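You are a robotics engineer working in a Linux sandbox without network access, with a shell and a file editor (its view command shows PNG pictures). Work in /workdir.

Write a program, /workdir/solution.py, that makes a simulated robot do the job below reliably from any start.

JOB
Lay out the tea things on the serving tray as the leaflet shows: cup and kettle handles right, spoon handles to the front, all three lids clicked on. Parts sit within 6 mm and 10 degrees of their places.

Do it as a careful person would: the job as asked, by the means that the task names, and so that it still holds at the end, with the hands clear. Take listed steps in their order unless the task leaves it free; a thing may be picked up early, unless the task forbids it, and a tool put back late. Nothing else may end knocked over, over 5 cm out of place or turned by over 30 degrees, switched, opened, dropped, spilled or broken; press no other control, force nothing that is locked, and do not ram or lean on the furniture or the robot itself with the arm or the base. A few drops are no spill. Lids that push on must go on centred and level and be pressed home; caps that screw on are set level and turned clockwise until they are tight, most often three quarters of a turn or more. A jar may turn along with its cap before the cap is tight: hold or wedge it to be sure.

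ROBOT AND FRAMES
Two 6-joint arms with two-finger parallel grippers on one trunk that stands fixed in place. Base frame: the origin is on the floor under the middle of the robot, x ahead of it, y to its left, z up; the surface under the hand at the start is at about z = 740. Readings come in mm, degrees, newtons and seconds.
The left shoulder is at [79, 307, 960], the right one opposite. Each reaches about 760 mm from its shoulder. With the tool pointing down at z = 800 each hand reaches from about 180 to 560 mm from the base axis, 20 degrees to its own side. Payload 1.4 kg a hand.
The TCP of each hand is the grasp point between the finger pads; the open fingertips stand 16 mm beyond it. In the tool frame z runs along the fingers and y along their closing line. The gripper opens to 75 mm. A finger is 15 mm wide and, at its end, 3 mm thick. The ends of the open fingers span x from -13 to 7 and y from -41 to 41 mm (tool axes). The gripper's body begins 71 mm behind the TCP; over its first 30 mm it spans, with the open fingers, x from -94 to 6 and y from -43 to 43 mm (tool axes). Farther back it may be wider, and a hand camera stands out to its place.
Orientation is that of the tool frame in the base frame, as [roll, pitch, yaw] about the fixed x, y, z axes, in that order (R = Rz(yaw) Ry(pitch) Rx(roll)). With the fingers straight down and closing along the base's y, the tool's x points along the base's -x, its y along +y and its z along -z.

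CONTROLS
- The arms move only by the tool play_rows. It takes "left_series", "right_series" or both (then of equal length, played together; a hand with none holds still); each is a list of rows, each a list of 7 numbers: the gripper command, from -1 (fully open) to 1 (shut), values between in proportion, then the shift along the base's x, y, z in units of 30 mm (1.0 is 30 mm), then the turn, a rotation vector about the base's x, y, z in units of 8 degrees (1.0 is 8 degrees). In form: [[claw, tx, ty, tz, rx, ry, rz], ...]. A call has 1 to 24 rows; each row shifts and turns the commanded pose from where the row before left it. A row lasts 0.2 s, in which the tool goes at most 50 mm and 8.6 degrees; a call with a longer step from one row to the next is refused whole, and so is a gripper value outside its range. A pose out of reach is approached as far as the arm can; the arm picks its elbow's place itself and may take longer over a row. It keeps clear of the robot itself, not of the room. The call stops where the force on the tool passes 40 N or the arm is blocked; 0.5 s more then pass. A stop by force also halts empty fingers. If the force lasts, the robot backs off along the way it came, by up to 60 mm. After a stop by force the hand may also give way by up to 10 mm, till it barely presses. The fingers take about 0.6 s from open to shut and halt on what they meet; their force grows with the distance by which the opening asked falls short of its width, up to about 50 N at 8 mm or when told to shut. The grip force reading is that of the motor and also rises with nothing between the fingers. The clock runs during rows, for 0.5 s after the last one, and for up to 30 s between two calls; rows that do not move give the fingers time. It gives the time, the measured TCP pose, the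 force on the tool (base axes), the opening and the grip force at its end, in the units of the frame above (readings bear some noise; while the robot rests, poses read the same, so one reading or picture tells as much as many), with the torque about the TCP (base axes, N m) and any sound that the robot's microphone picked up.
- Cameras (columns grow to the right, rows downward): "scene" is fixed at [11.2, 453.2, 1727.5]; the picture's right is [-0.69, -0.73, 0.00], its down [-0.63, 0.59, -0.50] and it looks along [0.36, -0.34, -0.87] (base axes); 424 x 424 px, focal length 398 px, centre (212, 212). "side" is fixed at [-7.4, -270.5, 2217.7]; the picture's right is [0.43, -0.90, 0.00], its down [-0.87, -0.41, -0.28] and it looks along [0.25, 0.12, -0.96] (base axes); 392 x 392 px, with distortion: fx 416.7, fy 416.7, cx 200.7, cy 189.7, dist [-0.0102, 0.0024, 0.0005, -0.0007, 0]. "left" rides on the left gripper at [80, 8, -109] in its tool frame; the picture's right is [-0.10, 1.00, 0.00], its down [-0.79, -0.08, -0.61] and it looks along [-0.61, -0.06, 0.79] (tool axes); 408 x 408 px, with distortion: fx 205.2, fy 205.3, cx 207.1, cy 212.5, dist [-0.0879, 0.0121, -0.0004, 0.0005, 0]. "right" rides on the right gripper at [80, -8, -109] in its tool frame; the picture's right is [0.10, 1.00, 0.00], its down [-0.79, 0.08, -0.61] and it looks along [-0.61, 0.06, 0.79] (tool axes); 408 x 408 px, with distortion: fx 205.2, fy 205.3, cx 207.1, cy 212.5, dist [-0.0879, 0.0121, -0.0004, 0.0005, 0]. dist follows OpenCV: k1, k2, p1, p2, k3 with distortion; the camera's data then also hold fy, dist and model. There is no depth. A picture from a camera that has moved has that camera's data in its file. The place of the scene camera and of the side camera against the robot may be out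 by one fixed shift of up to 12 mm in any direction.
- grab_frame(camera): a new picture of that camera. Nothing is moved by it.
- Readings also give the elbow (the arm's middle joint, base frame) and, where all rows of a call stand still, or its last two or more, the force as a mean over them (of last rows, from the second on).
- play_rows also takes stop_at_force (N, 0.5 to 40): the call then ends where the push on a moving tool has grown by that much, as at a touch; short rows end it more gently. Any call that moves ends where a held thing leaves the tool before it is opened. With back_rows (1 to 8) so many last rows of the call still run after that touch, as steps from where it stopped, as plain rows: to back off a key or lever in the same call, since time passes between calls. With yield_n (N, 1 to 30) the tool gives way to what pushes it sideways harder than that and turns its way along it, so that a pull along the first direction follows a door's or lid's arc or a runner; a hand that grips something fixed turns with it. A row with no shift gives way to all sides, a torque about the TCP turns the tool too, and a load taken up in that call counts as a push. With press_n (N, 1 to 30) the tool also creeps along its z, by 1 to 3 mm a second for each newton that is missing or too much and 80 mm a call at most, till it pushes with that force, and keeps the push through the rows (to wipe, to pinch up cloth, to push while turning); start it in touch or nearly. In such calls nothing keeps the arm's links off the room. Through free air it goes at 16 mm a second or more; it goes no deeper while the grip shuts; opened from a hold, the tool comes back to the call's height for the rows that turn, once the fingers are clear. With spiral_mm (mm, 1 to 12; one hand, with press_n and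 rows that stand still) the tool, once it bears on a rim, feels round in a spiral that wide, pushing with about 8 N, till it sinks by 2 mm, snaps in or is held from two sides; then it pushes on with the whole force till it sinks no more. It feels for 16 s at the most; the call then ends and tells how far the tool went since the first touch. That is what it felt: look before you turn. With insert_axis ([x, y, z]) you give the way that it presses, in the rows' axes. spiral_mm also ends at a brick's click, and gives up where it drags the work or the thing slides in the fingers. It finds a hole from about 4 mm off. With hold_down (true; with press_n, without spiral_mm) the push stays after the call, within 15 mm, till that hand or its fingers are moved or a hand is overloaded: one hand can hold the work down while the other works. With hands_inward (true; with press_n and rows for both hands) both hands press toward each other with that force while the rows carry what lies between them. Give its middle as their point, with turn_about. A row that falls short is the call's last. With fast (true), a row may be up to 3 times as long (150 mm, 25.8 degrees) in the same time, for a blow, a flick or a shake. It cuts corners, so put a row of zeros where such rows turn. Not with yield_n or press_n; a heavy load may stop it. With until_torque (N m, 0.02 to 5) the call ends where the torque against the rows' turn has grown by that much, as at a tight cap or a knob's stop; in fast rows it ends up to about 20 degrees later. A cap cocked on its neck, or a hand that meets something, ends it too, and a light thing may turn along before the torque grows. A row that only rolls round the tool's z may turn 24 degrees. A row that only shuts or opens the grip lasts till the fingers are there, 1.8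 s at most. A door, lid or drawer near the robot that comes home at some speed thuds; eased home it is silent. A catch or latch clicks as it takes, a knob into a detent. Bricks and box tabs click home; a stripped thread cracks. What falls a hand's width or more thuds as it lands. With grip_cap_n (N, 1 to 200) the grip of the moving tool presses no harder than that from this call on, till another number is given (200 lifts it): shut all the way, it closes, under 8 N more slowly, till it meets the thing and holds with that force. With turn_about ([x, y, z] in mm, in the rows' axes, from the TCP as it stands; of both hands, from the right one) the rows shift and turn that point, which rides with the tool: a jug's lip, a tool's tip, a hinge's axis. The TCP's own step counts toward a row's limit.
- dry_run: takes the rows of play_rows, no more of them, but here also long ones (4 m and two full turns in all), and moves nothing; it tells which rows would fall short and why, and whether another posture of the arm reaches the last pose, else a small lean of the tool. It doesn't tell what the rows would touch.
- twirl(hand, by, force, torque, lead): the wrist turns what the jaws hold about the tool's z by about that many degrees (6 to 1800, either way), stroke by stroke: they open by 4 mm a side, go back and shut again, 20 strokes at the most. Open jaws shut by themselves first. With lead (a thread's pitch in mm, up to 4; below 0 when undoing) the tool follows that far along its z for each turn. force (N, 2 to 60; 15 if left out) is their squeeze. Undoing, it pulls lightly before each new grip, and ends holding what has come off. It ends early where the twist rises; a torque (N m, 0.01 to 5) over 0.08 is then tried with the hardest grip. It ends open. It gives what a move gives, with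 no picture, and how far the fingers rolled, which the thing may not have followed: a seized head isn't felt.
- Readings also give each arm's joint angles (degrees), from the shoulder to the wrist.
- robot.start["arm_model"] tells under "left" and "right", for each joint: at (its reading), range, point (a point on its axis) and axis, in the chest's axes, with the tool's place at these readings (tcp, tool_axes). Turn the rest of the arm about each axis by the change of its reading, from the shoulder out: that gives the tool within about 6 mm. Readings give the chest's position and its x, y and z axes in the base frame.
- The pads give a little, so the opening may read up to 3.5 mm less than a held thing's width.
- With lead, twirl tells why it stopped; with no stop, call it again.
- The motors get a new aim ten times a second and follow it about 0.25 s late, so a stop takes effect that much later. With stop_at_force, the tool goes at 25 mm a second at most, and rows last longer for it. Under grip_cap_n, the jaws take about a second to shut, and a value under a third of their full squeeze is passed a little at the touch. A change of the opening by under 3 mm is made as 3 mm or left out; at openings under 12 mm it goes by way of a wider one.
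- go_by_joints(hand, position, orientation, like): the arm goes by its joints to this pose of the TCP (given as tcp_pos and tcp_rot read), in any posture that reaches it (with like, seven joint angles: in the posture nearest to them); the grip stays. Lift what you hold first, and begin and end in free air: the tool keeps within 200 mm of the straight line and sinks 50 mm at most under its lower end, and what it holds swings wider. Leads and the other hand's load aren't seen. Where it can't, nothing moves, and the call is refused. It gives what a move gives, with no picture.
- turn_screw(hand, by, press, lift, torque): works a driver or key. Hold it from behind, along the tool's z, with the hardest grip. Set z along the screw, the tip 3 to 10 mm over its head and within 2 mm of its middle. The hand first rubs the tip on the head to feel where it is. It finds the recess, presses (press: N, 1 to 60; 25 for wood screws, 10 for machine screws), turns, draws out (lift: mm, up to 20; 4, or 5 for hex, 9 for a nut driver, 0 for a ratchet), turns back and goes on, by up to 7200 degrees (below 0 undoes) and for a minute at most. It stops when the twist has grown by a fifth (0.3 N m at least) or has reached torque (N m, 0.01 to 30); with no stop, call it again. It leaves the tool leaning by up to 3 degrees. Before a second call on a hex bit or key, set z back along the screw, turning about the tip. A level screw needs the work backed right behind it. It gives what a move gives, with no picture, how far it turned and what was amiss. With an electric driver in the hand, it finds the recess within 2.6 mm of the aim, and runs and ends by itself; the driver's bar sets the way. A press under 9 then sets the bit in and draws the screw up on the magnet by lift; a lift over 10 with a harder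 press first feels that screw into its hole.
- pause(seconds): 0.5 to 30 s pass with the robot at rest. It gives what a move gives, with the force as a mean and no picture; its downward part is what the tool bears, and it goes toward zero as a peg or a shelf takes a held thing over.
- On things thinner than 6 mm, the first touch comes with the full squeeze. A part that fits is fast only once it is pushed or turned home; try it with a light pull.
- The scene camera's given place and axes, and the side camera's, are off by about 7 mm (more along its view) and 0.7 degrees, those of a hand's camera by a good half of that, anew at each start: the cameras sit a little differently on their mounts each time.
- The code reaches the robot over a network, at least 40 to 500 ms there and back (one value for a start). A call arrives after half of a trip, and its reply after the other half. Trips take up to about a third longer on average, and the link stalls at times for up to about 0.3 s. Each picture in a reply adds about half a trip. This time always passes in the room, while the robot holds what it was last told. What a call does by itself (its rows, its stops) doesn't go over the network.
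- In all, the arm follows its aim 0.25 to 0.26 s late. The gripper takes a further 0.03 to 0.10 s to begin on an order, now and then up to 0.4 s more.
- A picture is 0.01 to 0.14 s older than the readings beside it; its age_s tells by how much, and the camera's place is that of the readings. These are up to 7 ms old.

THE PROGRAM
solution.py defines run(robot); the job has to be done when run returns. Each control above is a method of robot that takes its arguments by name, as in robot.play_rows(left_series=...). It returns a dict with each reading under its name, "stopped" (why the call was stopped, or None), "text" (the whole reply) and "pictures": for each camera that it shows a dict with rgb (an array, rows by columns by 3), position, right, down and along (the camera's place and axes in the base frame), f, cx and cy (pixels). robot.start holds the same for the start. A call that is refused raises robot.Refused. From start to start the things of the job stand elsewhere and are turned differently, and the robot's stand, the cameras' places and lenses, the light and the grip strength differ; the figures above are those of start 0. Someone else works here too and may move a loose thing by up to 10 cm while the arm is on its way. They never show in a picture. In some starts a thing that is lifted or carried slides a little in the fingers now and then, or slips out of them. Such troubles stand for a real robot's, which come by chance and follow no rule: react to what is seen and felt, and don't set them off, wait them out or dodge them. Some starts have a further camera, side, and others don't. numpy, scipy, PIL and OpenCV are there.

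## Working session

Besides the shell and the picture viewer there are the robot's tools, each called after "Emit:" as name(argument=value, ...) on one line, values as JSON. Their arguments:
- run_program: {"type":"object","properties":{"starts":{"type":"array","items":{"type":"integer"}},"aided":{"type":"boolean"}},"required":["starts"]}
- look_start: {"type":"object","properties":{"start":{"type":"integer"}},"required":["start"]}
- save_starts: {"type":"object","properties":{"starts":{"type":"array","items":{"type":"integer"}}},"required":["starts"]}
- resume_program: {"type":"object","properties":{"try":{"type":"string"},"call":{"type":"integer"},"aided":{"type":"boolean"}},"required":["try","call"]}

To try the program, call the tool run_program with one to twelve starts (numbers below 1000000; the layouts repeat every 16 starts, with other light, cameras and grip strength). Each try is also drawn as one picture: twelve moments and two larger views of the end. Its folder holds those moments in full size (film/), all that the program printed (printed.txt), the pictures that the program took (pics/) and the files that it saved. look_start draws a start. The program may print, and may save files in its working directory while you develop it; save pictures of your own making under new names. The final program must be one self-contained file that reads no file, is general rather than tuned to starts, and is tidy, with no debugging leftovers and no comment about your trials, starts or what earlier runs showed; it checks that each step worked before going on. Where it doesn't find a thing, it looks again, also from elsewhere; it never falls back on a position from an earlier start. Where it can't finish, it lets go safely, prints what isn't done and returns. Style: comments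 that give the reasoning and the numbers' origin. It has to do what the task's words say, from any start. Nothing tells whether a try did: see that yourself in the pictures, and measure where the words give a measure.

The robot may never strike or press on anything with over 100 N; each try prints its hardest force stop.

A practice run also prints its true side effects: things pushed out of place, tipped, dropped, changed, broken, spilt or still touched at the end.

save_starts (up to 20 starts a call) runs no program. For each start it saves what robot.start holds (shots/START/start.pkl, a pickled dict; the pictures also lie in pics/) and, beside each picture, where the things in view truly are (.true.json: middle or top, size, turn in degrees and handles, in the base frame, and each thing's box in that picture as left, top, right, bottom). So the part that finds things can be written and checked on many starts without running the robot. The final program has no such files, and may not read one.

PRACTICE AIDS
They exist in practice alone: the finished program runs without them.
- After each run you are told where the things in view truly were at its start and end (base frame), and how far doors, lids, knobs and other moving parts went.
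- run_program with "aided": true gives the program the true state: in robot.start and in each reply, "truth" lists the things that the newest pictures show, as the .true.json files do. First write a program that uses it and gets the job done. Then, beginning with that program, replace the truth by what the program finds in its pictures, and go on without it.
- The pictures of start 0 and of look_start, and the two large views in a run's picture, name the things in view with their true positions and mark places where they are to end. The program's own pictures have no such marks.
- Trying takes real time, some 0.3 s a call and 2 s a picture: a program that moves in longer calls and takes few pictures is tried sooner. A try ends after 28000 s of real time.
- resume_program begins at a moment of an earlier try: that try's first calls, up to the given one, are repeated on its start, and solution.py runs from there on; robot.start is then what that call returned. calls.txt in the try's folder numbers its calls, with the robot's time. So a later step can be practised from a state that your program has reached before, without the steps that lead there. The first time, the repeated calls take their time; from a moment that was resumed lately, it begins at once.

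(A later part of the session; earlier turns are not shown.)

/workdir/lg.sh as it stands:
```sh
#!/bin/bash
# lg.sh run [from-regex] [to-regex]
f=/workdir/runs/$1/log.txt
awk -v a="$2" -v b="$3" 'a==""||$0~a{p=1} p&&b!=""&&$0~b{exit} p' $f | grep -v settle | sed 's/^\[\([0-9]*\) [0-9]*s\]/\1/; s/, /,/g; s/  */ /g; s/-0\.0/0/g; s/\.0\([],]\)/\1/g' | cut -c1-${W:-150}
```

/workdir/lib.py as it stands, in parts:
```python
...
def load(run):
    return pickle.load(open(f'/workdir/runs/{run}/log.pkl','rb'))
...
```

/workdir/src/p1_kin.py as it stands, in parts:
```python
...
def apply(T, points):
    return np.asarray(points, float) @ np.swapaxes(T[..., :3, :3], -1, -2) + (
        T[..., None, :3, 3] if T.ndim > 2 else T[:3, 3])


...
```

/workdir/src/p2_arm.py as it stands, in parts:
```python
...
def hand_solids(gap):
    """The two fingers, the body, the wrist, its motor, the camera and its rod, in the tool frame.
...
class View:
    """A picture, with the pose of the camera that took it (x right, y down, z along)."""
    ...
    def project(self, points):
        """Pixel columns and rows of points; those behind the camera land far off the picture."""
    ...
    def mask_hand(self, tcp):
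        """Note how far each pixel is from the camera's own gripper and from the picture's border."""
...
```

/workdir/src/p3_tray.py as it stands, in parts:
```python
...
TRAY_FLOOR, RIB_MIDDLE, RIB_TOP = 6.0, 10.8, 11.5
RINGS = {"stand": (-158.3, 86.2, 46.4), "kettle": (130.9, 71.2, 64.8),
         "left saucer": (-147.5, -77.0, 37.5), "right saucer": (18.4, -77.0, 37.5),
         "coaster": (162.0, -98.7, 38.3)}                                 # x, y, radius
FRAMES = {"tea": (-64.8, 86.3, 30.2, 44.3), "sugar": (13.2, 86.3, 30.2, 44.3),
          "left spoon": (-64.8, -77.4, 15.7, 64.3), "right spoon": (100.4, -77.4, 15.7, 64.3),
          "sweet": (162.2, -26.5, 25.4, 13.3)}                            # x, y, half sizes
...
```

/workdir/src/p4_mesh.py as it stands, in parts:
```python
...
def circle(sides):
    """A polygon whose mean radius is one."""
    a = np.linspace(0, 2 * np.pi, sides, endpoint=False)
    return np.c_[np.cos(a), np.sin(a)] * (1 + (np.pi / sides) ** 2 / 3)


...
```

```bash
cd /workdir && cat src/p7_plan.py
```

```text
# ----------------------------------------------------------------------------------------------
# Room to move: everything stands on the table, so a map of heights tells what is in the way
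# ----------------------------------------------------------------------------------------------

MAP_ORIGIN, MAP_CELL, MAP_SIZE = np.array([40.0, -800.0]), 2.0, (470, 820)
MARGINS = np.array([1, 3, 5, 8, 12, 17, 24], np.float32)


def hand_points():
    """Points on the shut gripper, the side that each opens to, and the clearance it needs."""
    points, sides = [], []
    for k, rings in enumerate(hand_solids(0)):
        middles = np.broadcast_to(rings.mean(1, keepdims=True), rings.shape)
        skin = Shape(loft([middles[0], *rings, middles[-1]], BLACK)).surface(8 if k < 2 else 14)
        points.append(np.r_[skin, rings.reshape(-1, 3)])
        sides += [(1, -1)[k] if k < 2 else 0] * len(points[-1])
    points = np.concatenate(points).astype(np.float32)
    return points, np.array(sides, np.float32), np.minimum(0.4 + 0.035 * (16 - points[:, 2]), 4.5)


HAND_POINTS, HAND_SIDES, HAND_NEEDS = hand_points()
# The fifth joint's motor, a drum that stands out from the wrist, in the frame of the fourth link.
MOTOR_POINTS = np.array([(x, *point) for x, radius in ((38, 37), (64, 37), (90, 37), (90, 18))
                         for point in circle(12) * radius - (0, WRIST)])


class Terrain:
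    def __init__(self, things, unknown=None):
        """unknown: a function that marks the cells where nothing has been looked at yet."""
        x, y = (MAP_ORIGIN + MAP_CELL * np.stack(np.indices(MAP_SIZE), -1)).transpose(2, 0, 1)
        height = np.full(MAP_SIZE, TABLE, np.float32)
        if unknown:
            # Nothing is taller than the kettle, but for the leaflet at the back.
            height[unknown(x, y)] = TABLE + 140
            height = np.maximum(height, np.minimum(TABLE + (x - 580) * 1.73, TABLE + 260)).astype(np.float32)
        for thing in things:
            points = apply(thing.pose, thing.kind.skin)
            np.maximum.at(height, self.cells(points), points[:, 2].astype(np.float32))
            if thing.kind.name == "basket":
                # The room's wall runs along the far side of the basket.
                height[y > thing.pose[1, 3] + 150] = 1400
        self.top = height
        # The highest thing within each of the margins.
        self.near = np.stack([cv2.dilate(height, cv2.getStructuringElement(
            cv2.MORPH_ELLIPSE, (2 * int(r / MAP_CELL) + 1,) * 2)) for r in MARGINS], -1)

    @staticmethod
    def cells(points):
        return tuple(np.clip((points[..., k] - MAP_ORIGIN[k]) / MAP_CELL + 0.5, 0, MAP_SIZE[k] - 1)
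                     .astype(np.int32) for k in (0, 1))

    def clearance(self, points):
        """About how far the points are from anything, up to the widest margin."""
        i, j = self.cells(points)
        out = np.full(i.shape, MARGINS[-1])
        close = points[..., 2] - self.near[i, j, -1] < MARGINS[-1]
        above = points[close][:, 2:] - self.near[i[close], j[close]]
        out[close] = np.maximum(above, np.r_[-99, MARGINS[:-1]]).min(1)
        close = points[..., 0] < BOARD_FRONT + MARGINS[-1]
        out[close] = np.minimum(out[close], off_robot(points[close]))
        return out

    def room(self, arm, q, gaps):
        """For each posture: the least clearance beyond what is needed, and the same without the
        fingertips, which have to go close."""
        def hand(T, some=slice(None)):
            return apply(T, HAND_POINTS) + HAND_SIDES[:, None] * (T[:, :3, 1] * half[some])[:, None]

        F, half = links(arm.hand, q), np.broadcast_to(gaps, len(q))[:, None] / 2
        points = hand(arm.true(q))
        slack = self.clearance(points) - HAND_NEEDS
        # The robot also keeps its hand off itself, but goes by its commands.
        close = points[..., 0].min(1) < BOARD_FRONT + 50
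        slack[close] = np.minimum(slack[close], off_robot(hand(F[6][close], close)) - 6)
        # The forearm and wrist, as a chain of balls of 45 mm radius.
        joints = np.stack([F[4], F[3], 0.7 * F[3] + 0.3 * F[2]], 1)[..., :3, 3]
        balls = joints[:, :, None] + [(0, 0, -45), (30, 0, -30), (-30, 0, -30), (0, 30, -30), (0, -30, -30)]
        limb = np.concatenate([balls.reshape(len(q), -1, 3), apply(F[3], MOTOR_POINTS)], 1)
        forearm = np.where(limb[..., 0] > 200, self.clearance(limb), 99).min(1) - 7
        return (np.minimum(slack.min(1), forearm),
                np.minimum(slack[:, HAND_POINTS[:, 2] < -25].min(1), forearm))


def rate(arm, terrain, poses, gaps, entry=0.0, lack=2.5):
    """What speaks against each pose as one to take or leave a thing in; inf if it can't be done.

    The hand comes from above, and for the last entry mm from the side. The fingertips may lack
    so many mm of their clearance, at a cost."""
    shape = poses.shape[:-2]
    poses, gaps = poses.reshape(-1, 4, 4), np.broadcast_to(gaps, shape).ravel()
    cost = np.full(len(poses), np.inf)
    can = np.flatnonzero(leeway(inverse(arm.hand, poses)) > 0)
    q, above = arm.solve(poses[can]), arm.solve(shift(z=45) @ backed(poses[can], entry))
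    keep = (leeway(q) > 4) & (leeway(above) > 3)
    can, q = can[keep], q[keep]
    for first in range(0, len(can), 400):
        some, at = can[first:first + 400], q[first:first + 400]
        tight, wide = terrain.room(arm, at, gaps[some])
        if entry:
            tight, wide = np.minimum((tight, wide), terrain.room(
                arm, np.nan_to_num(arm.solve(backed(poses[some], entry))), gaps[some]))
        cost[some] = np.where((tight > -lack) & (wide > -2.5),
                              5 / (1.5 + wide.clip(0)) - 50 / lack ** 2 * tight.clip(None, 0) + 6 / leeway(at)
                              + (20 / (at[:, 2] - Q_MIN[2])) ** 2 + (at[:, 4] / 70) ** 2, np.inf)
        for bad in arm.troubles:
            cost[some] += 4 * np.exp(-(norm(at - bad) / 25) ** 2)
    return cost.reshape(shape)


def line(arm, start, end, step=20.0):
    """Joint angles that lead the tool straight from one true pose to another."""
    off = between(start, end)
    count = int(max(norm(off[:3]), 4 * norm(off[3:])) / step) + 1
    poses = np.array([nudge(off * k / count) for k in range(1, count + 1)])
    poses[:, :3, :3], poses[:, :3, 3] = poses[:, :3, :3] @ start[:3, :3], poses[:, :3, 3] + start[:3, 3]
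    return arm.solve(poses)


def room_with(arm, terrain, q, gap, carried):
    """The clearance in each posture of the arm and of what it carries (points in the tool's frame)."""
    room = terrain.room(arm, q, gap)[0]
    return room if carried is None else np.minimum(
        room, terrain.clearance(apply(arm.true(q), carried)).min(1) - 4)


def hover(arm, terrain, pose, height, gap, carried=None):
    """The pose raised by height, and moved 18 mm clear of the robot's board if there is room."""
    points = apply(pose, hand_corners(gap) if carried is None else np.r_[hand_corners(gap), carried])
    beside = points[(points[:, 2] < BOARD_TOP) & (abs(points[:, 1]) < BOARD_END + 12)]
    out = min(BOARD_FRONT + 18 - beside[:, 0].min(initial=999), 50)
    poses = np.array([shift(x, 0, height) @ pose for x in np.arange(0, max(out, 0) + 3, 3)])
    q = arm.solve(poses)
    return poses[np.where(leeway(q) > 2, room_with(arm, terrain, np.nan_to_num(q), gap, carried), -99).argmax()]


def route(arm, terrain, goal, gap, carried=None):
    """Legs of joint angles to the true pose goal: straight up, across, and straight down."""
    start, best = arm.pose, (-np.inf, None)
    top = max(start[2, 3], goal[2, 3])
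    if leeway(arm.solve(goal)) < 0:
        raise Blocked("out of reach")
    for height, lean in sorted(itertools.product((0, 20, 45, 75, 110, 150, 200), (0, 7, 15, 26, 38)),
                               key=lambda option: option[0] + 12 * option[1]):
        legs = []
        for end, q in ((start, arm.q), (goal, arm.solve(goal))):
            rise = line(arm, end, shift(z=top + height - end[2, 3]) @ end)
            # As far up as the joints allow; beyond that, leaning back gains height.
            legs.append(np.vstack([q, rise[:np.argmin(np.r_[leeway(rise) > 3, False])]]))
        corners = [legs[0][-1], legs[1][-1]]
        if lean:
            back = lean * np.array([0, -1, 0.2 if lean < 30 else -0.2, 0.8, 0, 0])
            corners[1:1] = [np.clip(q + back, Q_MIN + 8, Q_MAX - 5) for q in corners]
        across = np.vstack([np.linspace(a, b, int(abs(b - a).max() / 2.5) + 2)
                            for a, b in zip(corners, corners[1:])])
        # The arm cuts corners by up to 12 mm when it is well under way.
        places = forward(arm.hand, across)[:, :3, 3]
        under_way = np.minimum(*(norm(places - places[k]) + 3 * abs(across - across[k]).max(1)
                                 for k in (0, -1)))
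        room = room_with(arm, terrain, across, gap, carried)
        slack = (room - np.minimum(0.3 * under_way, 12))[under_way > 8].min(initial=0)
        if slack > best[0]:
            best = slack, [legs[0], across, legs[1][::-1]]
        if slack >= 0:
            break
    if best[0] < -9:
        raise Blocked("no clear way")
    return best[1]


def viewpoints(arm, terrain, target, distances, gap=OPEN):
    """Reachable poses, with room around them, whose camera sees target above the fingertips."""
    heading, tilt, roll, far = np.array(list(itertools.product(
        range(-100, 101, 20), (0, 15, 30, 45), range(-90, 91, 30), distances))).T
    poses = tool(heading, tilt, roll)
    sight = poses[:, :3, :3] @ unit(np.array([-0.28, 0, 0.96]))
    poses[:, :3, 3] = target - sight * far[:, None] - poses[:, :3, :3] @ mount_of(arm.hand)[:3, 3]
    q = arm.solve(poses)
    keep = np.flatnonzero((leeway(q) > 8) & (sight[:, 2] < -0.55))
    if len(keep):
        keep = keep[terrain.room(arm, q[keep], gap)[0] > 15]
    return poses[keep], q[keep], -sight[keep, 2]
```

```bash
cd /workdir && W=130 ./lg.sh 035_start12 'SUGAR LID' 'TEA LID' | head -90
```

```text
409 SUGAR LID cpu 47
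409 take sugar lid at [522,-497,740] right tilt 28 at [516,-498,759] open 75 skew False
412 fit v[98] sugar lid d=[0.3,1.5,0.4,0,0,0] s=0.59 n=129
418 reached,left [0.5,-0.5,0.9,-0.2,-0.4,0.1] F [0,0,2]
419 grip 0 gap 58.3 F 35 moved [1.1,-0.7,-0.7]
421 in_hand v99 d=[0,-0.1,0.5,0,0.1,0.2] s=0.61/0.61 gap 58.3 lean 0
421 put stage [362,-141,740] tilt 28 at [356,-142,757] level 1
423 in_hand v100 d=[-0.1,0.1,0.1,0.1,-0.1,-0.1] s=0.60/0.60 gap 58.3 lean 0
423 fit v[100] tray d=[-1.4,-0.6,-0.9,0,0,0.1] s=0.45 n=97
428 reached,left [-0.5,-0.9,-2.6,-0.2,-0.1,-0.1] F [0,0,4]
429 high 1.1
430 grip 75 gap 75.0 F 0 moved [0.6,0.1,0.7]
432 fit v[101] tray d=[0,-1,-0.6,0,0,0.1] s=0.44 n=115
432 fit v[101] sugar lid d=[1,-2.3,1.3,0,0,-0.1] s=0.56 n=129
432 take sugar lid at [363,-141,740] left tilt -0 at [356,-141,758] open 75 skew False
435 fit v[102] sugar lid d=[0.5,0.4,0.4,0,0,-0.1] s=0.50 n=126
444 blocked: the arm fell short
444 RECOVER the arm fell short gap 75.0
446 LOOK FOR sugar lid
453 find sugar lid [(np.float64(0.46),[363,-141])]
453 take sugar lid at [363,-141,740] left tilt -0 at [347,-143,758] open 75 skew False
456 fit v[106] sugar lid d=[1.4,1.2,0.5,0,0,0.3] s=0.49 n=127
458 !! None the force on the tool passed its limit at 40 N (the readings
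458 blocked: stopped in row 4 (left hand): the force on the tool passed its limit at 40 N (the readings
458 RECOVER stopped in row 4 (left hand): the force on the tool passed i gap 74.9
460 LOOK FOR sugar lid
467 find sugar lid [(np.float64(0.46),[363,-141]),(np.float64(0.05),[268,-7])]
467 take sugar lid at [363,-141,740] left tilt 28 at [357,-141,759] open 75 skew False
470 fit v[110] sugar lid d=[0.9,0.4,-0.2,0,0,0.2] s=0.58 n=129
479 reached,left [3.3,-0.4,4.2,-0.4,-0.7,0.4] F [-4,6,10]
482 grip 0 gap 58.1 F 34 moved [1,-1.4,3.5]
484 in_hand v111 d=[-0.2,-0.6,0,0,-0.2,0.6] s=0.66/0.66 gap 58.1 lean 0
484 put stage [578,319,740] tilt 28 at [575,315,761] level 1
487 in_hand v112 d=[0,0,0.1,-0.1,0,-0.2] s=0.50/0.50 gap 58.1 lean 1
487 fit v[112] tray d=[-0.1,0.8,0.1,0,0,-0.1] s=0.41 n=53
496 reached,left [-4.3,0.6,-1.2,0.4,0.5,-0.3] F [-6,1,2]
497 high 0.1
498 grip 75 gap 75.0 F 0 moved [0,-0.1,-0.5]
500 fit v[113] tray d=[-0.2,1.2,0.1,0,0,-0.1] s=0.49 n=51
500 fit v[113] sugar lid d=[-5.2,-1,0.6,0,0,-0.5] s=0.56 n=129
500 take sugar lid at [583,319,741] left tilt -0 at [580,313,759] open 75 skew False
502 fit v[114] sugar lid d=[1.2,-2.3,0.1,0,0,0.3] s=0.51 n=127
511 reached,left [8.2,3,4.3,0.8,-1.5,-1.8] F [-5,0,9]
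516 grip 0 gap 58.4 F 34 moved [1.3,0.3,0.2]
518 in_hand v115 d=[0.2,1.9,-0.6,-0.3,0,-0.4] s=0.64/0.64 gap 58.4 lean 1
518 put FINAL [458,122,780] tilt -1 at [466,124,799] level 1
521 in_hand v116 d=[0,-0.1,-0.1,0.1,-0.2,0] s=0.67/0.67 gap 58.4 lean 2
521 fit v[116] tray d=[-0.8,-0.1,-0.5,-0.1,0.1,-0.1] s=0.56 n=518
521 fit v[116] sugar tub d=[0,0,0,0,0,0] s=0.00 n=0
528 reached,left [0.9,-0.7,-1.2,0,-0.8,-0.4] F [1,0,7]
529 high -0.1
530 !! snap 
531 press True in 1 moved [0.1,-0.6,-1.2]
532 grip 68 gap 68.4 F 0 moved [-3.1,2.1,-6.5]
536 fit v[117] tray d=[-0.5,-0.3,-0.3,0,0,-0.1] s=0.56 n=565
536 fit v[118] tray d=[0.3,0.2,-0.8,0,0,-0.1] s=0.58 n=572
536 fit v[117,118] sugar lid d=[-0.3,-0.2,-0.1,1.3,-0.8,0.1] s=0.76 n=270
536 stands [0.3,1,-0.6,-1.2,0.8,-0.1]
536 = sugar lid 
```

```bash
cd /workdir && W=130 ./lg.sh 035_start4 'SWEET' 'LEFT SPOON' | head -70
```

```text
615 SWEET cpu 69
615 take sweet at [537,-127,740] right tilt 15 at [537,-132,759] open 63 skew False
617 fit v[143] sweet d=[-1,-0.7,0.2,0,0,0.3] s=0.31 n=63
620 reached,left [0.7,1.3,2.4,-0.1,0.1,0] F [-5,-2,2]
621 grip 0 gap 39.8 F 5 moved [0.9,0,-0.2]
623 in_hand v144 d=[-0.2,0.3,0.2,-0.1,0.1,0.2] s=0.38/0.44 gap 39.8 lean 1
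623 put stage [530,-342,740] tilt 15 at [527,-337,757] level 1
625 in_hand v145 d=[-0.1,0.3,-0.3,0.1,0,-0.1] s=0.46/0.50 gap 39.8 lean 0
625 fit v[145] tray d=[0,0,0,0,0,0] s=0.00 n=0
628 reached,left [-1,0.4,-2.4,-0.1,0.1,0.1] F [-6,0,2]
629 high 1.6
630 grip 63 gap 62.7 F 0 moved [1.8,-0.4,0]
632 fit v[146] tray d=[0,0,0,0,0,0] s=0.00 n=0
632 fit v[146] sweet d=[2.7,-0.6,0.2,0,0,-0.3] s=0.47 n=63
632 take sweet at [533,-341,740] right tilt 22 at [528,-344,764] open 38 skew False
634 fit v[147] sweet d=[0.9,2.1,0.1,0,0,-0.5] s=0.48 n=65
637 reached,left [0.7,0.5,0.5,-0.1,-0.1,0.2] F [0,-1,2]
638 grip 0 gap 16.7 F 6 moved [0.1,0.7,-0.9]
640 in_hand v148 d=[0.6,0.4,0.4,0,0.2,-0.5] s=0.36/0.37 gap 16.7 lean 0
640 put FINAL [304,-105,746] tilt 22 at [304,-112,768] level 0
642 in_hand v149 d=[0,-0.1,-0.1,0.1,0,0] s=0.32/0.40 gap 16.7 lean 0
642 fit v[149] tray d=[0.2,-0.7,0.2,0,0,0.2] s=0.42 n=358
646 reached,left [-0.7,-1,-1.2,-0.1,0,-0.1] F [-1,0,4]
647 high -0.4
648 !! None the force on the tool passed its limit at 40 N (the readings
648 blocked: stopped in row 1 (right hand): the force on the tool passed its limit at 40 N (the reading
648 RECOVER stopped in row 1 (right hand): the force on the tool passed gap 25.5
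650 LOOK FOR sweet
656 find sweet [(np.float64(0.57),[305,-105]),(np.float64(0.04),[219,-45]),(np.float64(0.03),[294,-45])]
656 take sweet at [305,-105,746] left tilt 15 at [305,-100,770] open 38 skew False
659 fit v[153] sweet d=[0.2,0.9,0.3,0,0,0.2] s=0.59 n=64
665 reached,left [-0.6,0.4,5.5,-0.6,-0.3,0.2] F [0,-2,2]
670 grip 0 gap 29.9 F 10 moved [0.5,-0.6,1.3]
671 !! None the held thing left the tool; the commanded pose is now the 
671 blocked: stopped in row 3 (left hand): the held thing left the tool; the commanded pose is now the 
671 RECOVER stopped in row 3 (left hand): the held thing left the tool; gap 10.3
673 put stage [338,78,746] tilt 13 at [331,78,767] level 1
675 blocked: it slipped out
675 RECOVER it slipped out gap 0.0
676 LOOK FOR sweet
683 find sweet [(np.float64(0.04),[294,120]),(np.float64(0.04),[216,120]),(np.float64(0.04),[292,-40])]
695 find sweet [(np.float64(0.46),[304,-104]),(np.float64(0.03),[294,120]),(np.float64(0.03),[277,-82])]
695 take sweet at [304,-104,746] right tilt -0 at [304,-107,769] open 38 skew False
697 fit v[163] sweet d=[0.2,-0.3,0.2,0,0,-0.2] s=0.64 n=67
706 reached,left [-0.3,1.7,1.1,0.5,0.2,-0.2] F [0,1,2]
707 grip 0 gap 16.7 F 7 moved [-1.2,-0.7,-1.3]
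709 in_hand v164 d=[-0.1,-1,-0.2,0.2,0.1,-0.8] s=0.50/0.54 gap 16.7 lean 1
709 put FINAL [304,-105,746] tilt 0 at [304,-109,767] level 0
711 in_hand v165 d=[0,-0.1,0,0,0,0] s=0.47/0.56 gap 16.7 lean 1
711 fit v[165] tray d=[1.2,0.4,-0.3,0,0,0.3] s=0.43 n=364
719 reached,left [-0.8,2.1,-1.6,0.9,0.3,0.1] F [0,1,5]
720 high 0.2
721 grip 26 gap 25.7 F 0 moved [3.6,1.6,-1]
725 fit v[166] tray d=[-0.1,0.4,0.4,0,0,0.2] s=0.44 n=411
725 fit v[167] tray d=[-0.8,1.8,-0.4,0,-0.1,0.3] s=0.43 n=562
725 fit v[166,167] sweet d=[-1.8,-0.2,1.8,-0.5,-0.8,0.6] s=0.57 n=127
725 stands [1.4,1.4,1.6,0.6,0.8,1]
725 = sweet 
```

```bash
cd /workdir && sed -n '436,446p;457,460p' runs/035_start12/calls.txt | cut -c1-250; grep -n "settle" runs/035_start12/log.txt | awk -F'[][]' '$2+0>=436 && $2+0<=482' | cut -c1-150; ls runs/035_start12 runs/035_start12/film
```

```text
436 786.1 s play_rows
437 788.4 s play_rows
438 789.6 s play_rows
439 790.7 s play_rows
440 791.9 s play_rows
441 793.1 s play_rows
442 794.2 s play_rows
443 795.4 s play_rows
444 797.7 s play_rows
445 798.8 s go_by_joints
446 801.1 s play_rows
457 826.5 s play_rows
458 828.0 s play_rows
459 829.1 s go_by_joints
460 831.4 s play_rows
253:[443 795s]    settle [5.7, -4.1, 14.1] -> [1.5, -4.4, 7.0, 0.8, 0.6, 0.2] in 6
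267:[478 864s]    settle [2.4, 0.4, 3.9] -> [-0.8, 0.9, 0.1, -0.2, 0.3, -1.0] in 6
269:[481 868s]    settle [3.8, 0.3, 3.8] -> [-0.4, -0.5, 1.5, -0.3, 0.4, -0.1] in 2
runs/035_start12:
calls.txt
check.pkl
film
film.png
log.pkl
log.txt
pics
printed.txt
solution.py

runs/035_start12/film:
00_0s.png
01_61s.png
02_120s.png
03_204s.png
04_322s.png
05_495s.png
06_762s.png
07_940s.png
08_1158s.png
09_1425s.png
10_1760s.png
11_2112s.png
```

```bash
cd /workdir && cat src/p1_kin.py | sed -n 1,165p
```

```text
import itertools
from contextlib import suppress

import cv2
import numpy as np
from scipy import fft
from scipy.spatial.transform import Rotation

cv2.setNumThreads(1)

# ----------------------------------------------------------------------------------------------
# Poses: 4 x 4 matrices in mm, angles in degrees. Most helpers also take stacks of them.
# ----------------------------------------------------------------------------------------------


def turn(axis, deg):
    """Rotation about the x (0), y (1) or z (2) axis."""
    a = np.radians(np.asarray(deg, float))
    T = np.zeros(a.shape + (4, 4))
    i, j = (axis + 1) % 3, (axis + 2) % 3
    T[..., axis, axis] = T[..., 3, 3] = 1
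    T[..., i, i] = T[..., j, j] = np.cos(a)
    T[..., j, i] = np.sin(a)
    T[..., i, j] = -T[..., j, i]
    return T


def shift(x=0.0, y=0.0, z=0.0):
    T = np.eye(4)
    T[:3, 3] = x, y, z
    return T


def stood(x, y, z, yaw):
    """Pose of something that stands upright at x, y, z."""
    return shift(x, y, z) @ turn(2, yaw)


def nudge(v):
    """Pose made of a shift v[:3] and a rotation vector v[3:]."""
    T = shift(*v[:3])
    T[:3, :3] = cv2.Rodrigues(np.radians(np.asarray(v[3:], float)))[0]
    return T


def about(point, T):
    """The motion T, but turning about the point."""
    return shift(*point) @ T @ shift(*-np.asarray(point))


def upright(T):
    return stood(*T[:3, 3], yaw_of(T))


def inv(T):
    out = np.zeros_like(T)
    out[..., :3, :3] = np.swapaxes(T[..., :3, :3], -1, -2)
    out[..., :3, 3] = -np.einsum("...ji,...j->...i", T[..., :3, :3], T[..., :3, 3])
    out[..., 3, 3] = 1
    return out


def apply(T, points):
    return np.asarray(points, float) @ np.swapaxes(T[..., :3, :3], -1, -2) + (
        T[..., None, :3, 3] if T.ndim > 2 else T[:3, 3])


def between(A, B):
    """Shift and rotation vector, in the outer frame's axes, that lead from pose A to pose B."""
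    R = B[:3, :3] @ A[:3, :3].T
    return np.r_[B[:3, 3] - A[:3, 3], Rotation.from_matrix(R).as_rotvec(degrees=True)]


def yaw_of(T):
    return np.degrees(np.arctan2(T[..., 1, 0] - T[..., 0, 1], T[..., 0, 0] + T[..., 1, 1]))


def tilt_of(T):
    return np.degrees(np.arccos(np.clip(T[..., 2, 2], -1, 1)))


def wrap(deg, period=360.0):
    return (deg + period / 2) % period - period / 2


def norm(v):
    return np.linalg.norm(v, axis=-1)


def unit(v):
    return v / np.maximum(norm(v)[..., None], 1e-9)


# ----------------------------------------------------------------------------------------------
# Kinematics. Lengths and ranges are those of robot.start["arm_model"], less its idle third joint.
# Angles are kept in the right arm's sense; the left arm counts three of its joints the other way.
# ----------------------------------------------------------------------------------------------

HANDS = ("right", "left")
BASE = {"left": np.array([60.0, 300.0, 960.0]), "right": np.array([60.0, -300.0, 960.0])}
SENSE = {"left": np.array([-1, 1, 1, 1, -1, -1]), "right": np.ones(6)}
STRAIGHT = np.array([0, 0, 90, 90, 90, 0])   # readings with the upper arm upright, the tool down
# The elbow is straight at -76 degrees. Within 10 of that, friction alone reads as a 40 N blow.
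Q_MIN = np.array([-148, -88, -66, -178, -88, -118])
Q_MAX = np.array([148, 118, 85, -2, 88, 118])
SHOULDER, UPPER_ARM, FOREARM, WRIST = 20.0, 264.0, (245.0, 60.0), 74.0
DOWN = np.diag([-1.0, 1.0, -1.0, 1.0])       # the tool with its fingers straight down
FLANGE = shift(-44.0, 0, -166.3) @ DOWN      # the TCP, from where the last two axes cross


def links(hand, q):
    """Frames of the six joints and of the TCP."""
    q = np.asarray(q, float)
    steps = ((shift(*BASE[hand]), 2, 1), (shift(SHOULDER), 1, 1), (shift(z=UPPER_ARM), 1, 1),
             (shift(FOREARM[0], 0, FOREARM[1]), 1, 1), (shift(z=-WRIST), 0, -1), (np.eye(4), 2, -1))
    frames, T = [], np.eye(4)
    for j, (offset, axis, sign) in enumerate(steps):
        T = T @ offset @ turn(axis, sign * q[..., j])
        frames.append(T)
    return frames + [T @ FLANGE]


def forward(hand, q):
    return links(hand, q)[-1]


def inverse(hand, T):
    """Joint angles, elbow up, for TCP poses; NaN where the arm is too short."""
    W = T @ inv(FLANGE)
    w = W[..., :3, 3] - BASE[hand]
    swing = np.degrees(np.arctan2(w[..., 1], w[..., 0]))
    L = turn(2, -swing) @ W
    pitch = np.degrees(np.arctan2(L[..., 0, 2], L[..., 2, 2]))
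    side = np.degrees(np.arcsin(np.clip(L[..., 1, 2], -1, 1)))
    roll = -yaw_of(turn(0, side) @ turn(1, -pitch) @ L)
    out = np.hypot(w[..., 0], w[..., 1]) - SHOULDER + WRIST * np.sin(np.radians(pitch))
    up = w[..., 2] + WRIST * np.cos(np.radians(pitch))
    fore = np.hypot(*FOREARM)
    c = (out ** 2 + up ** 2 - UPPER_ARM ** 2 - fore ** 2) / (2 * UPPER_ARM * fore)
    bend = np.arccos(np.where(abs(c) < 1, c, np.nan))
    lean = np.degrees(np.arctan2(out, up)
                      - np.arctan2(fore * np.sin(bend), UPPER_ARM + fore * np.cos(bend)))
    elbow = np.degrees(bend - np.arctan2(FOREARM[0], FOREARM[1]))
    return np.stack([swing, lean, elbow, pitch - lean - elbow, side, roll], -1)


def leeway(q):
    """Degrees left to the nearest joint limit (negative where there is no solution).

    Those of a stretching elbow count less, as they give hardly any more reach."""
    return np.nan_to_num(np.minimum((q - Q_MIN) / (1, 1, 1.5, 1, 1, 1), Q_MAX - q).min(-1), nan=-99.0)


def jacobian(hand, q):
    """Shift (mm) and turn (degrees) of the TCP for one degree of each joint."""
    F = links(hand, q)
    axes = np.array([F[0][:3, 2], F[1][:3, 1], F[2][:3, 1], F[3][:3, 1], -F[4][:3, 0],
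                     -F[5][:3, 2]])
    arms = F[6][:3, 3] - np.array([f[:3, 3] for f in F[:6]])
    return np.c_[np.radians(np.cross(axes, arms)), axes].T


def tool(heading=0.0, tilt=0.0, roll=0.0):
    """The tool leaning by tilt so that its fingers point toward heading."""
    return turn(2, heading) @ turn(1, -np.asarray(tilt)) @ turn(2, roll) @ DOWN
```

```bash
cd /workdir && cat > t62.py <<'E'
import pickle,sys,numpy as np
d=pickle.load(open(f'runs/{sys.argv[1]}/log.pkl','rb'))
a,b=int(sys.argv[2]),int(sys.argv[3])
for f in d['fr']:
    if a<=f['n']<=b: print(f['n'],f['h'],'to',np.round(f['to'],1),'q',np.round(f['q'],1),'aim',np.round(f['aim'],1))
E
python3 t62.py 035_start12 433 481; python3 t62.py 035_start4 643 650
```

```text
433 right to [-29.9  -5.8  12.7 -26.8  -0.3  -1.9] q [-30.7  -6.3  12.8 -26.6  -0.1  -1.9] aim [-30.2  -7.2  13.8 -25.9  -0.8  -2.7]
434 left to [-59.8  66.5 -49.2 -16.6  -0.2 114. ] q [-60.4  63.5 -40.9 -23.1   1.1 116.3] aim [-60.1  68.7 -48.7 -17.4   1.3 114.5]
436 left to [-59.8  67.6 -45.5 -21.4  -0.2 114. ] q [-59.6  64.5 -37.  -27.    0.7 115.9] aim [-59.3  69.8 -44.3 -21.2   0.  112.5]
437 left to [-59.9  68.1 -44.8 -22.5  -0.2 114. ] q [-60.   66.5 -38.3 -27.5   0.3 114.9] aim [-60.1  72.2 -46.2 -20.3  -0.3 111.4]
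444 left to [-59.9  69.  -43.9 -24.4  -0.2 114. ] q [-59.9  67.1 -38.8 -27.9  -0.4 115.2] aim [-60.1  72.2 -44.7 -27.8  -1.1 115.3]
446 left to [-59.7  63.7 -42.5 -20.7  -0.3 115.2] q [-59.6  66.2 -45.9 -18.5  -0.2 115.2] aim [-59.1  64.1 -46.5 -18.3   0.  114.7]
447 left to [ 29.6  -4.4  11.7 -23.8  -1.8  -1.4] q [ 30.4  -3.6   9.9 -23.5  -2.3  -2.4] aim [ 30.6  -3.1   8.7 -24.6  -1.8  -3.1]
448 right to [ 24.5  41.9 -24.8 -19.2  -0.9   2.5] q [ 24.7  41.7 -24.4 -19.6  -1.5   2.9] aim [ 24.8  40.2 -24.1 -19.8  -1.5   3.3]
450 right to [ 40.6  22.6  -8.  -16.8  -1.1   8.6] q [ 40.6  22.2  -7.5 -16.9  -1.1   8.8] aim [ 40.8  21.1  -7.1 -17.4  -0.6   9.3]
452 right to [ 21.4   9.    9.8 -20.8  -0.9   9.5] q [ 20.7   8.9  10.1 -21.1  -0.7   9.2] aim [ 21.1   7.7  10.8 -21.4  -0.4  10.2]
454 right to [-29.9  -5.8  12.7 -26.8  -0.3  -1.9] q [-30.5  -6.5  13.6 -27.2   0.1  -2.3] aim [-30.2  -7.1  13.8 -27.6   0.2  -2.7]
455 left to [-60.8  65.1 -46.3 -18.   -0.2 113.1] q [-61.3  68.7 -47.8 -17.5   1.2 112.5] aim [-61.   70.1 -46.8 -18.5   1.2 113.3]
457 left to [-60.9  66.  -42.3 -22.9  -0.2 112.7] q [-60.7  66.2 -42.9 -22.6  -0.  112.6] aim [-60.3  64.7 -42.7 -23.1  -0.8 113.1]
458 left to [-60.9  66.5 -41.7 -24.   -0.2 112.7] q [-60.9  68.1 -41.6 -24.2  -0.2 112.5] aim [-61.   72.5 -41.9 -24.4  -0.8 112.9]
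460 left to [-60.8  65.  -45.9 -16.8  -0.  112.6] q [-60.6  65.7 -45.9 -17.1  -0.  112.5] aim [-60.2  64.2 -47.1 -16.4   0.2 112.1]
461 left to [ 29.6  -4.4  11.7 -23.8  -1.8  -1.4] q [ 30.5  -3.7  10.1 -23.4  -2.3  -1.9] aim [ 30.6  -3.2   8.8 -24.7  -1.8  -3. ]
462 right to [ 24.6  41.9 -24.8 -19.2  -0.9   2.6] q [ 24.9  42.3 -25.  -19.2  -1.4   3.4] aim [ 24.8  40.2 -24.1 -19.8  -1.4   3.3]
464 right to [ 40.6  22.7  -8.  -16.8  -1.1   8.7] q [ 40.5  22.5  -7.6 -16.9  -1.3   8.9] aim [ 40.9  21.2  -7.2 -17.4  -0.6   9.4]
466 right to [ 21.5   9.    9.8 -20.8  -0.9   9.6] q [ 20.9   9.   10.7 -21.2  -0.7   9.8] aim [ 21.3   7.7  10.8 -21.4  -0.4  10.2]
468 right to [-29.9  -5.8  12.7 -26.8  -0.3  -1.9] q [-29.9  -5.2  12.7 -26.6   0.3  -1.3] aim [-30.2  -7.1  13.7 -27.6   0.2  -2.7]
469 left to [-59.2  61.1 -38.6 -34.7 -25.4 -62.7] q [-59.3  64.5 -38.9 -34.6 -25.  -63.7] aim [-59.4  65.5 -38.8 -34.7 -25.6 -64.3]
471 left to [-59.2  62.7 -35.6 -39.1 -25.4 -62.9] q [-59.3  63.9 -35.8 -39.4 -25.  -62.9] aim [-59.3  62.2 -35.8 -39.5 -25.7 -62.5]
472 left to [-59.2  63.2 -35.1 -40.2 -25.4 -62.9] q [-59.3  63.9 -35.8 -39.7 -25.  -63. ] aim [-59.3  62.1 -35.1 -40.5 -25.7 -63.3]
479 left to [-59.3  64.3 -34.4 -41.9 -25.4 -62.9] q [-59.4  64.9 -34.7 -41.6 -24.9 -62.7] aim [-59.2  68.9 -34.4 -42.3 -24.2 -62.4]
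643 right to [ 34.9  19.5  40.1 -72.  -16.4 -54.9] q [ 35.   19.5  39.9 -71.7 -16.4 -55.1] aim [ 35.1  20.5  40.3 -72.6 -16.8 -55.6]
644 right to [ 34.9  20.7  40.5 -73.7 -16.4 -54.9] q [ 35.2  20.6  40.7 -74.  -16.4 -54.9] aim [ 35.1  21.7  40.8 -74.4 -16.7 -54. ]
646 right to [ 34.9  22.8  41.1 -76.3 -16.4 -54.8] q [ 34.9  22.7  40.8 -75.9 -16.5 -54.9] aim [ 34.7  23.8  41.4 -76.9 -17.1 -55.5]
650 right to [ 34.9  15.1  37.6 -64.9 -16.9 -54.9] q [ 34.9  15.   37.3 -64.5 -16.7 -55. ] aim [ 35.2  13.9  36.4 -64.1 -16.1 -55. ]
```

View /workdir/runs/035_start12/film/06_762s.png

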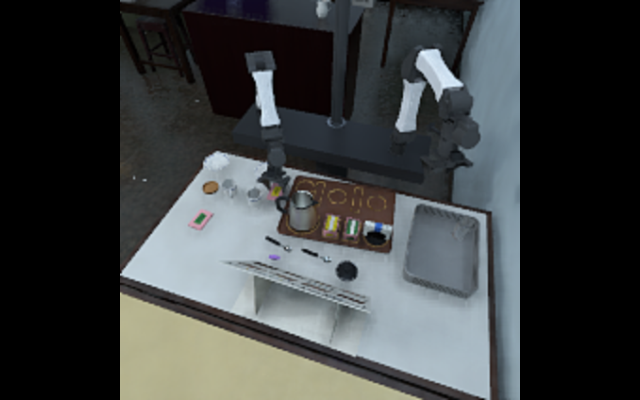

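```bash
cd /workdir && cat show.py | head -40; python3 show.py 035_start4 149:r 153:r 165:r 166:r
```

```text
"""show.py run view[:fit][:half] ... -> v/a.png ; fit index default 0; 'r' = raw picture"""
from lib import *
K=make_kinds();d=load(sys.argv[1]);ims=[];lab=[]
def view_of(d,i):
    l=d['log'][i];v=View(dict(l['pic'],rgb=l['rgb']),l['pose'],l['gap']);v.tcp=l['tcp'];v.mask_hand(v.tcp);return v
for a in sys.argv[2:]:
    p=a.split(':');i=int(p[0]);v=view_of(d,i);l=d['log'][i]
    if len(p)>1 and p[1]=='r' or not l['fits']: ims.append(bright(v.rgb));lab.append(a);continue
    f=l['fits'][int(p[1]) if len(p)>1 and p[1] else 0];sh=K[f['bodies'][0][0]].shape
    w=virt(v,apply(f['pose'],sh.middle),float(p[2]) if len(p)>2 else sh.radius*1.15,408,up=-v.pose[:3,1]);im=bright(w.rgb)
    _,pts,_,_=outline(sh,f['pose'],v,[(K[n].shape,P) for n,P in f['others']]);dots(w,im,pts,(255,0,0),.8);ims.append(im);lab.append(f"{a} {f['score']:.2f}")
sheet(ims,'v/a.png',min(len(ims),3 if len(ims)!=4 and len(ims)<7 else 4),1,lab)
```

View /workdir/v/a.png

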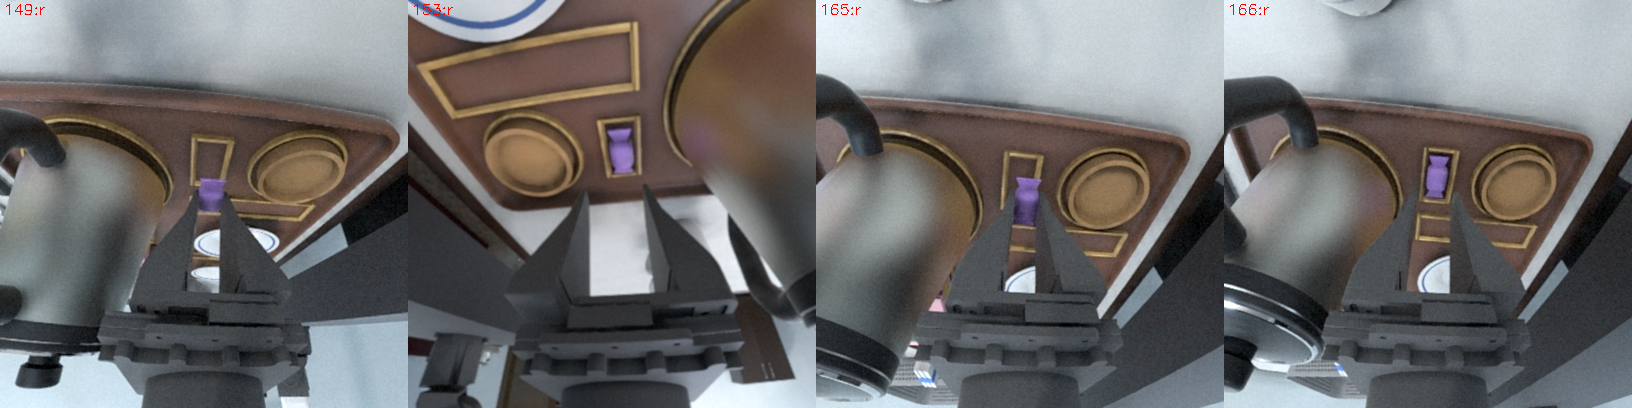

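```bash
cd /workdir && cat > t63.py <<'E'
from lib import *
d=load('035_start4');ims=[];lab=[]
def view_of(d,i):
    l=d['log'][i];v=View(dict(l['pic'],rgb=l['rgb']),l['pose'],l['gap']);v.tcp=l['tcp'];v.mask_hand(v.tcp);return v
gaps=np.array([l['gap'] for l in d['log']]);hs=[l['h'] for l in d['log']]
for g in (3,17,38,75):
    c=[i for i in np.argsort(abs(gaps-g)) if hs[i]=='right'][0]
    v=view_of(d,c);im=cv2.resize(np.clip((v.rgb/255)**.55*255,0,255).astype(np.uint8)[220:,40:370],None,fx=2.4,fy=2.4,interpolation=cv2.INTER_CUBIC)
    for s in hand_solids(v.gap)[:3]:
        uv=(v.project(apply(v.tcp,s.reshape(-1,3)))-(40,220)+.5)*2.4
        for p in uv: cv2.circle(im,tuple(int(x) for x in p),2,(255,0,0),-1)
    ims.append(im);lab.append(f'{c} gap {v.gap}')
from PIL import Image
Image.fromarray(np.vstack([np.hstack(ims[:2]),np.hstack(ims[2:])])).save('v/a.png');print(lab)
print(RINGS,FRAMES,TRAY_FLOOR,RIB_TOP)
E
python3 t63.py
```

```text
['130 gap 3.1', '165 gap 16.7', '147 gap 37.8', '0 gap 75.0']
{'stand': (-158.3, 86.2, 46.4), 'kettle': (130.9, 71.2, 64.8), 'left saucer': (-147.5, -77.0, 37.5), 'right saucer': (18.4, -77.0, 37.5), 'coaster': (162.0, -98.7, 38.3)} {'tea': (-64.8, 86.3, 30.2, 44.3), 'sugar': (13.2, 86.3, 30.2, 44.3), 'left spoon': (-64.8, -77.4, 15.7, 64.3), 'right spoon': (100.4, -77.4, 15.7, 64.3), 'sweet': (162.2, -26.5, 25.4, 13.3)} 6.0 11.5
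```

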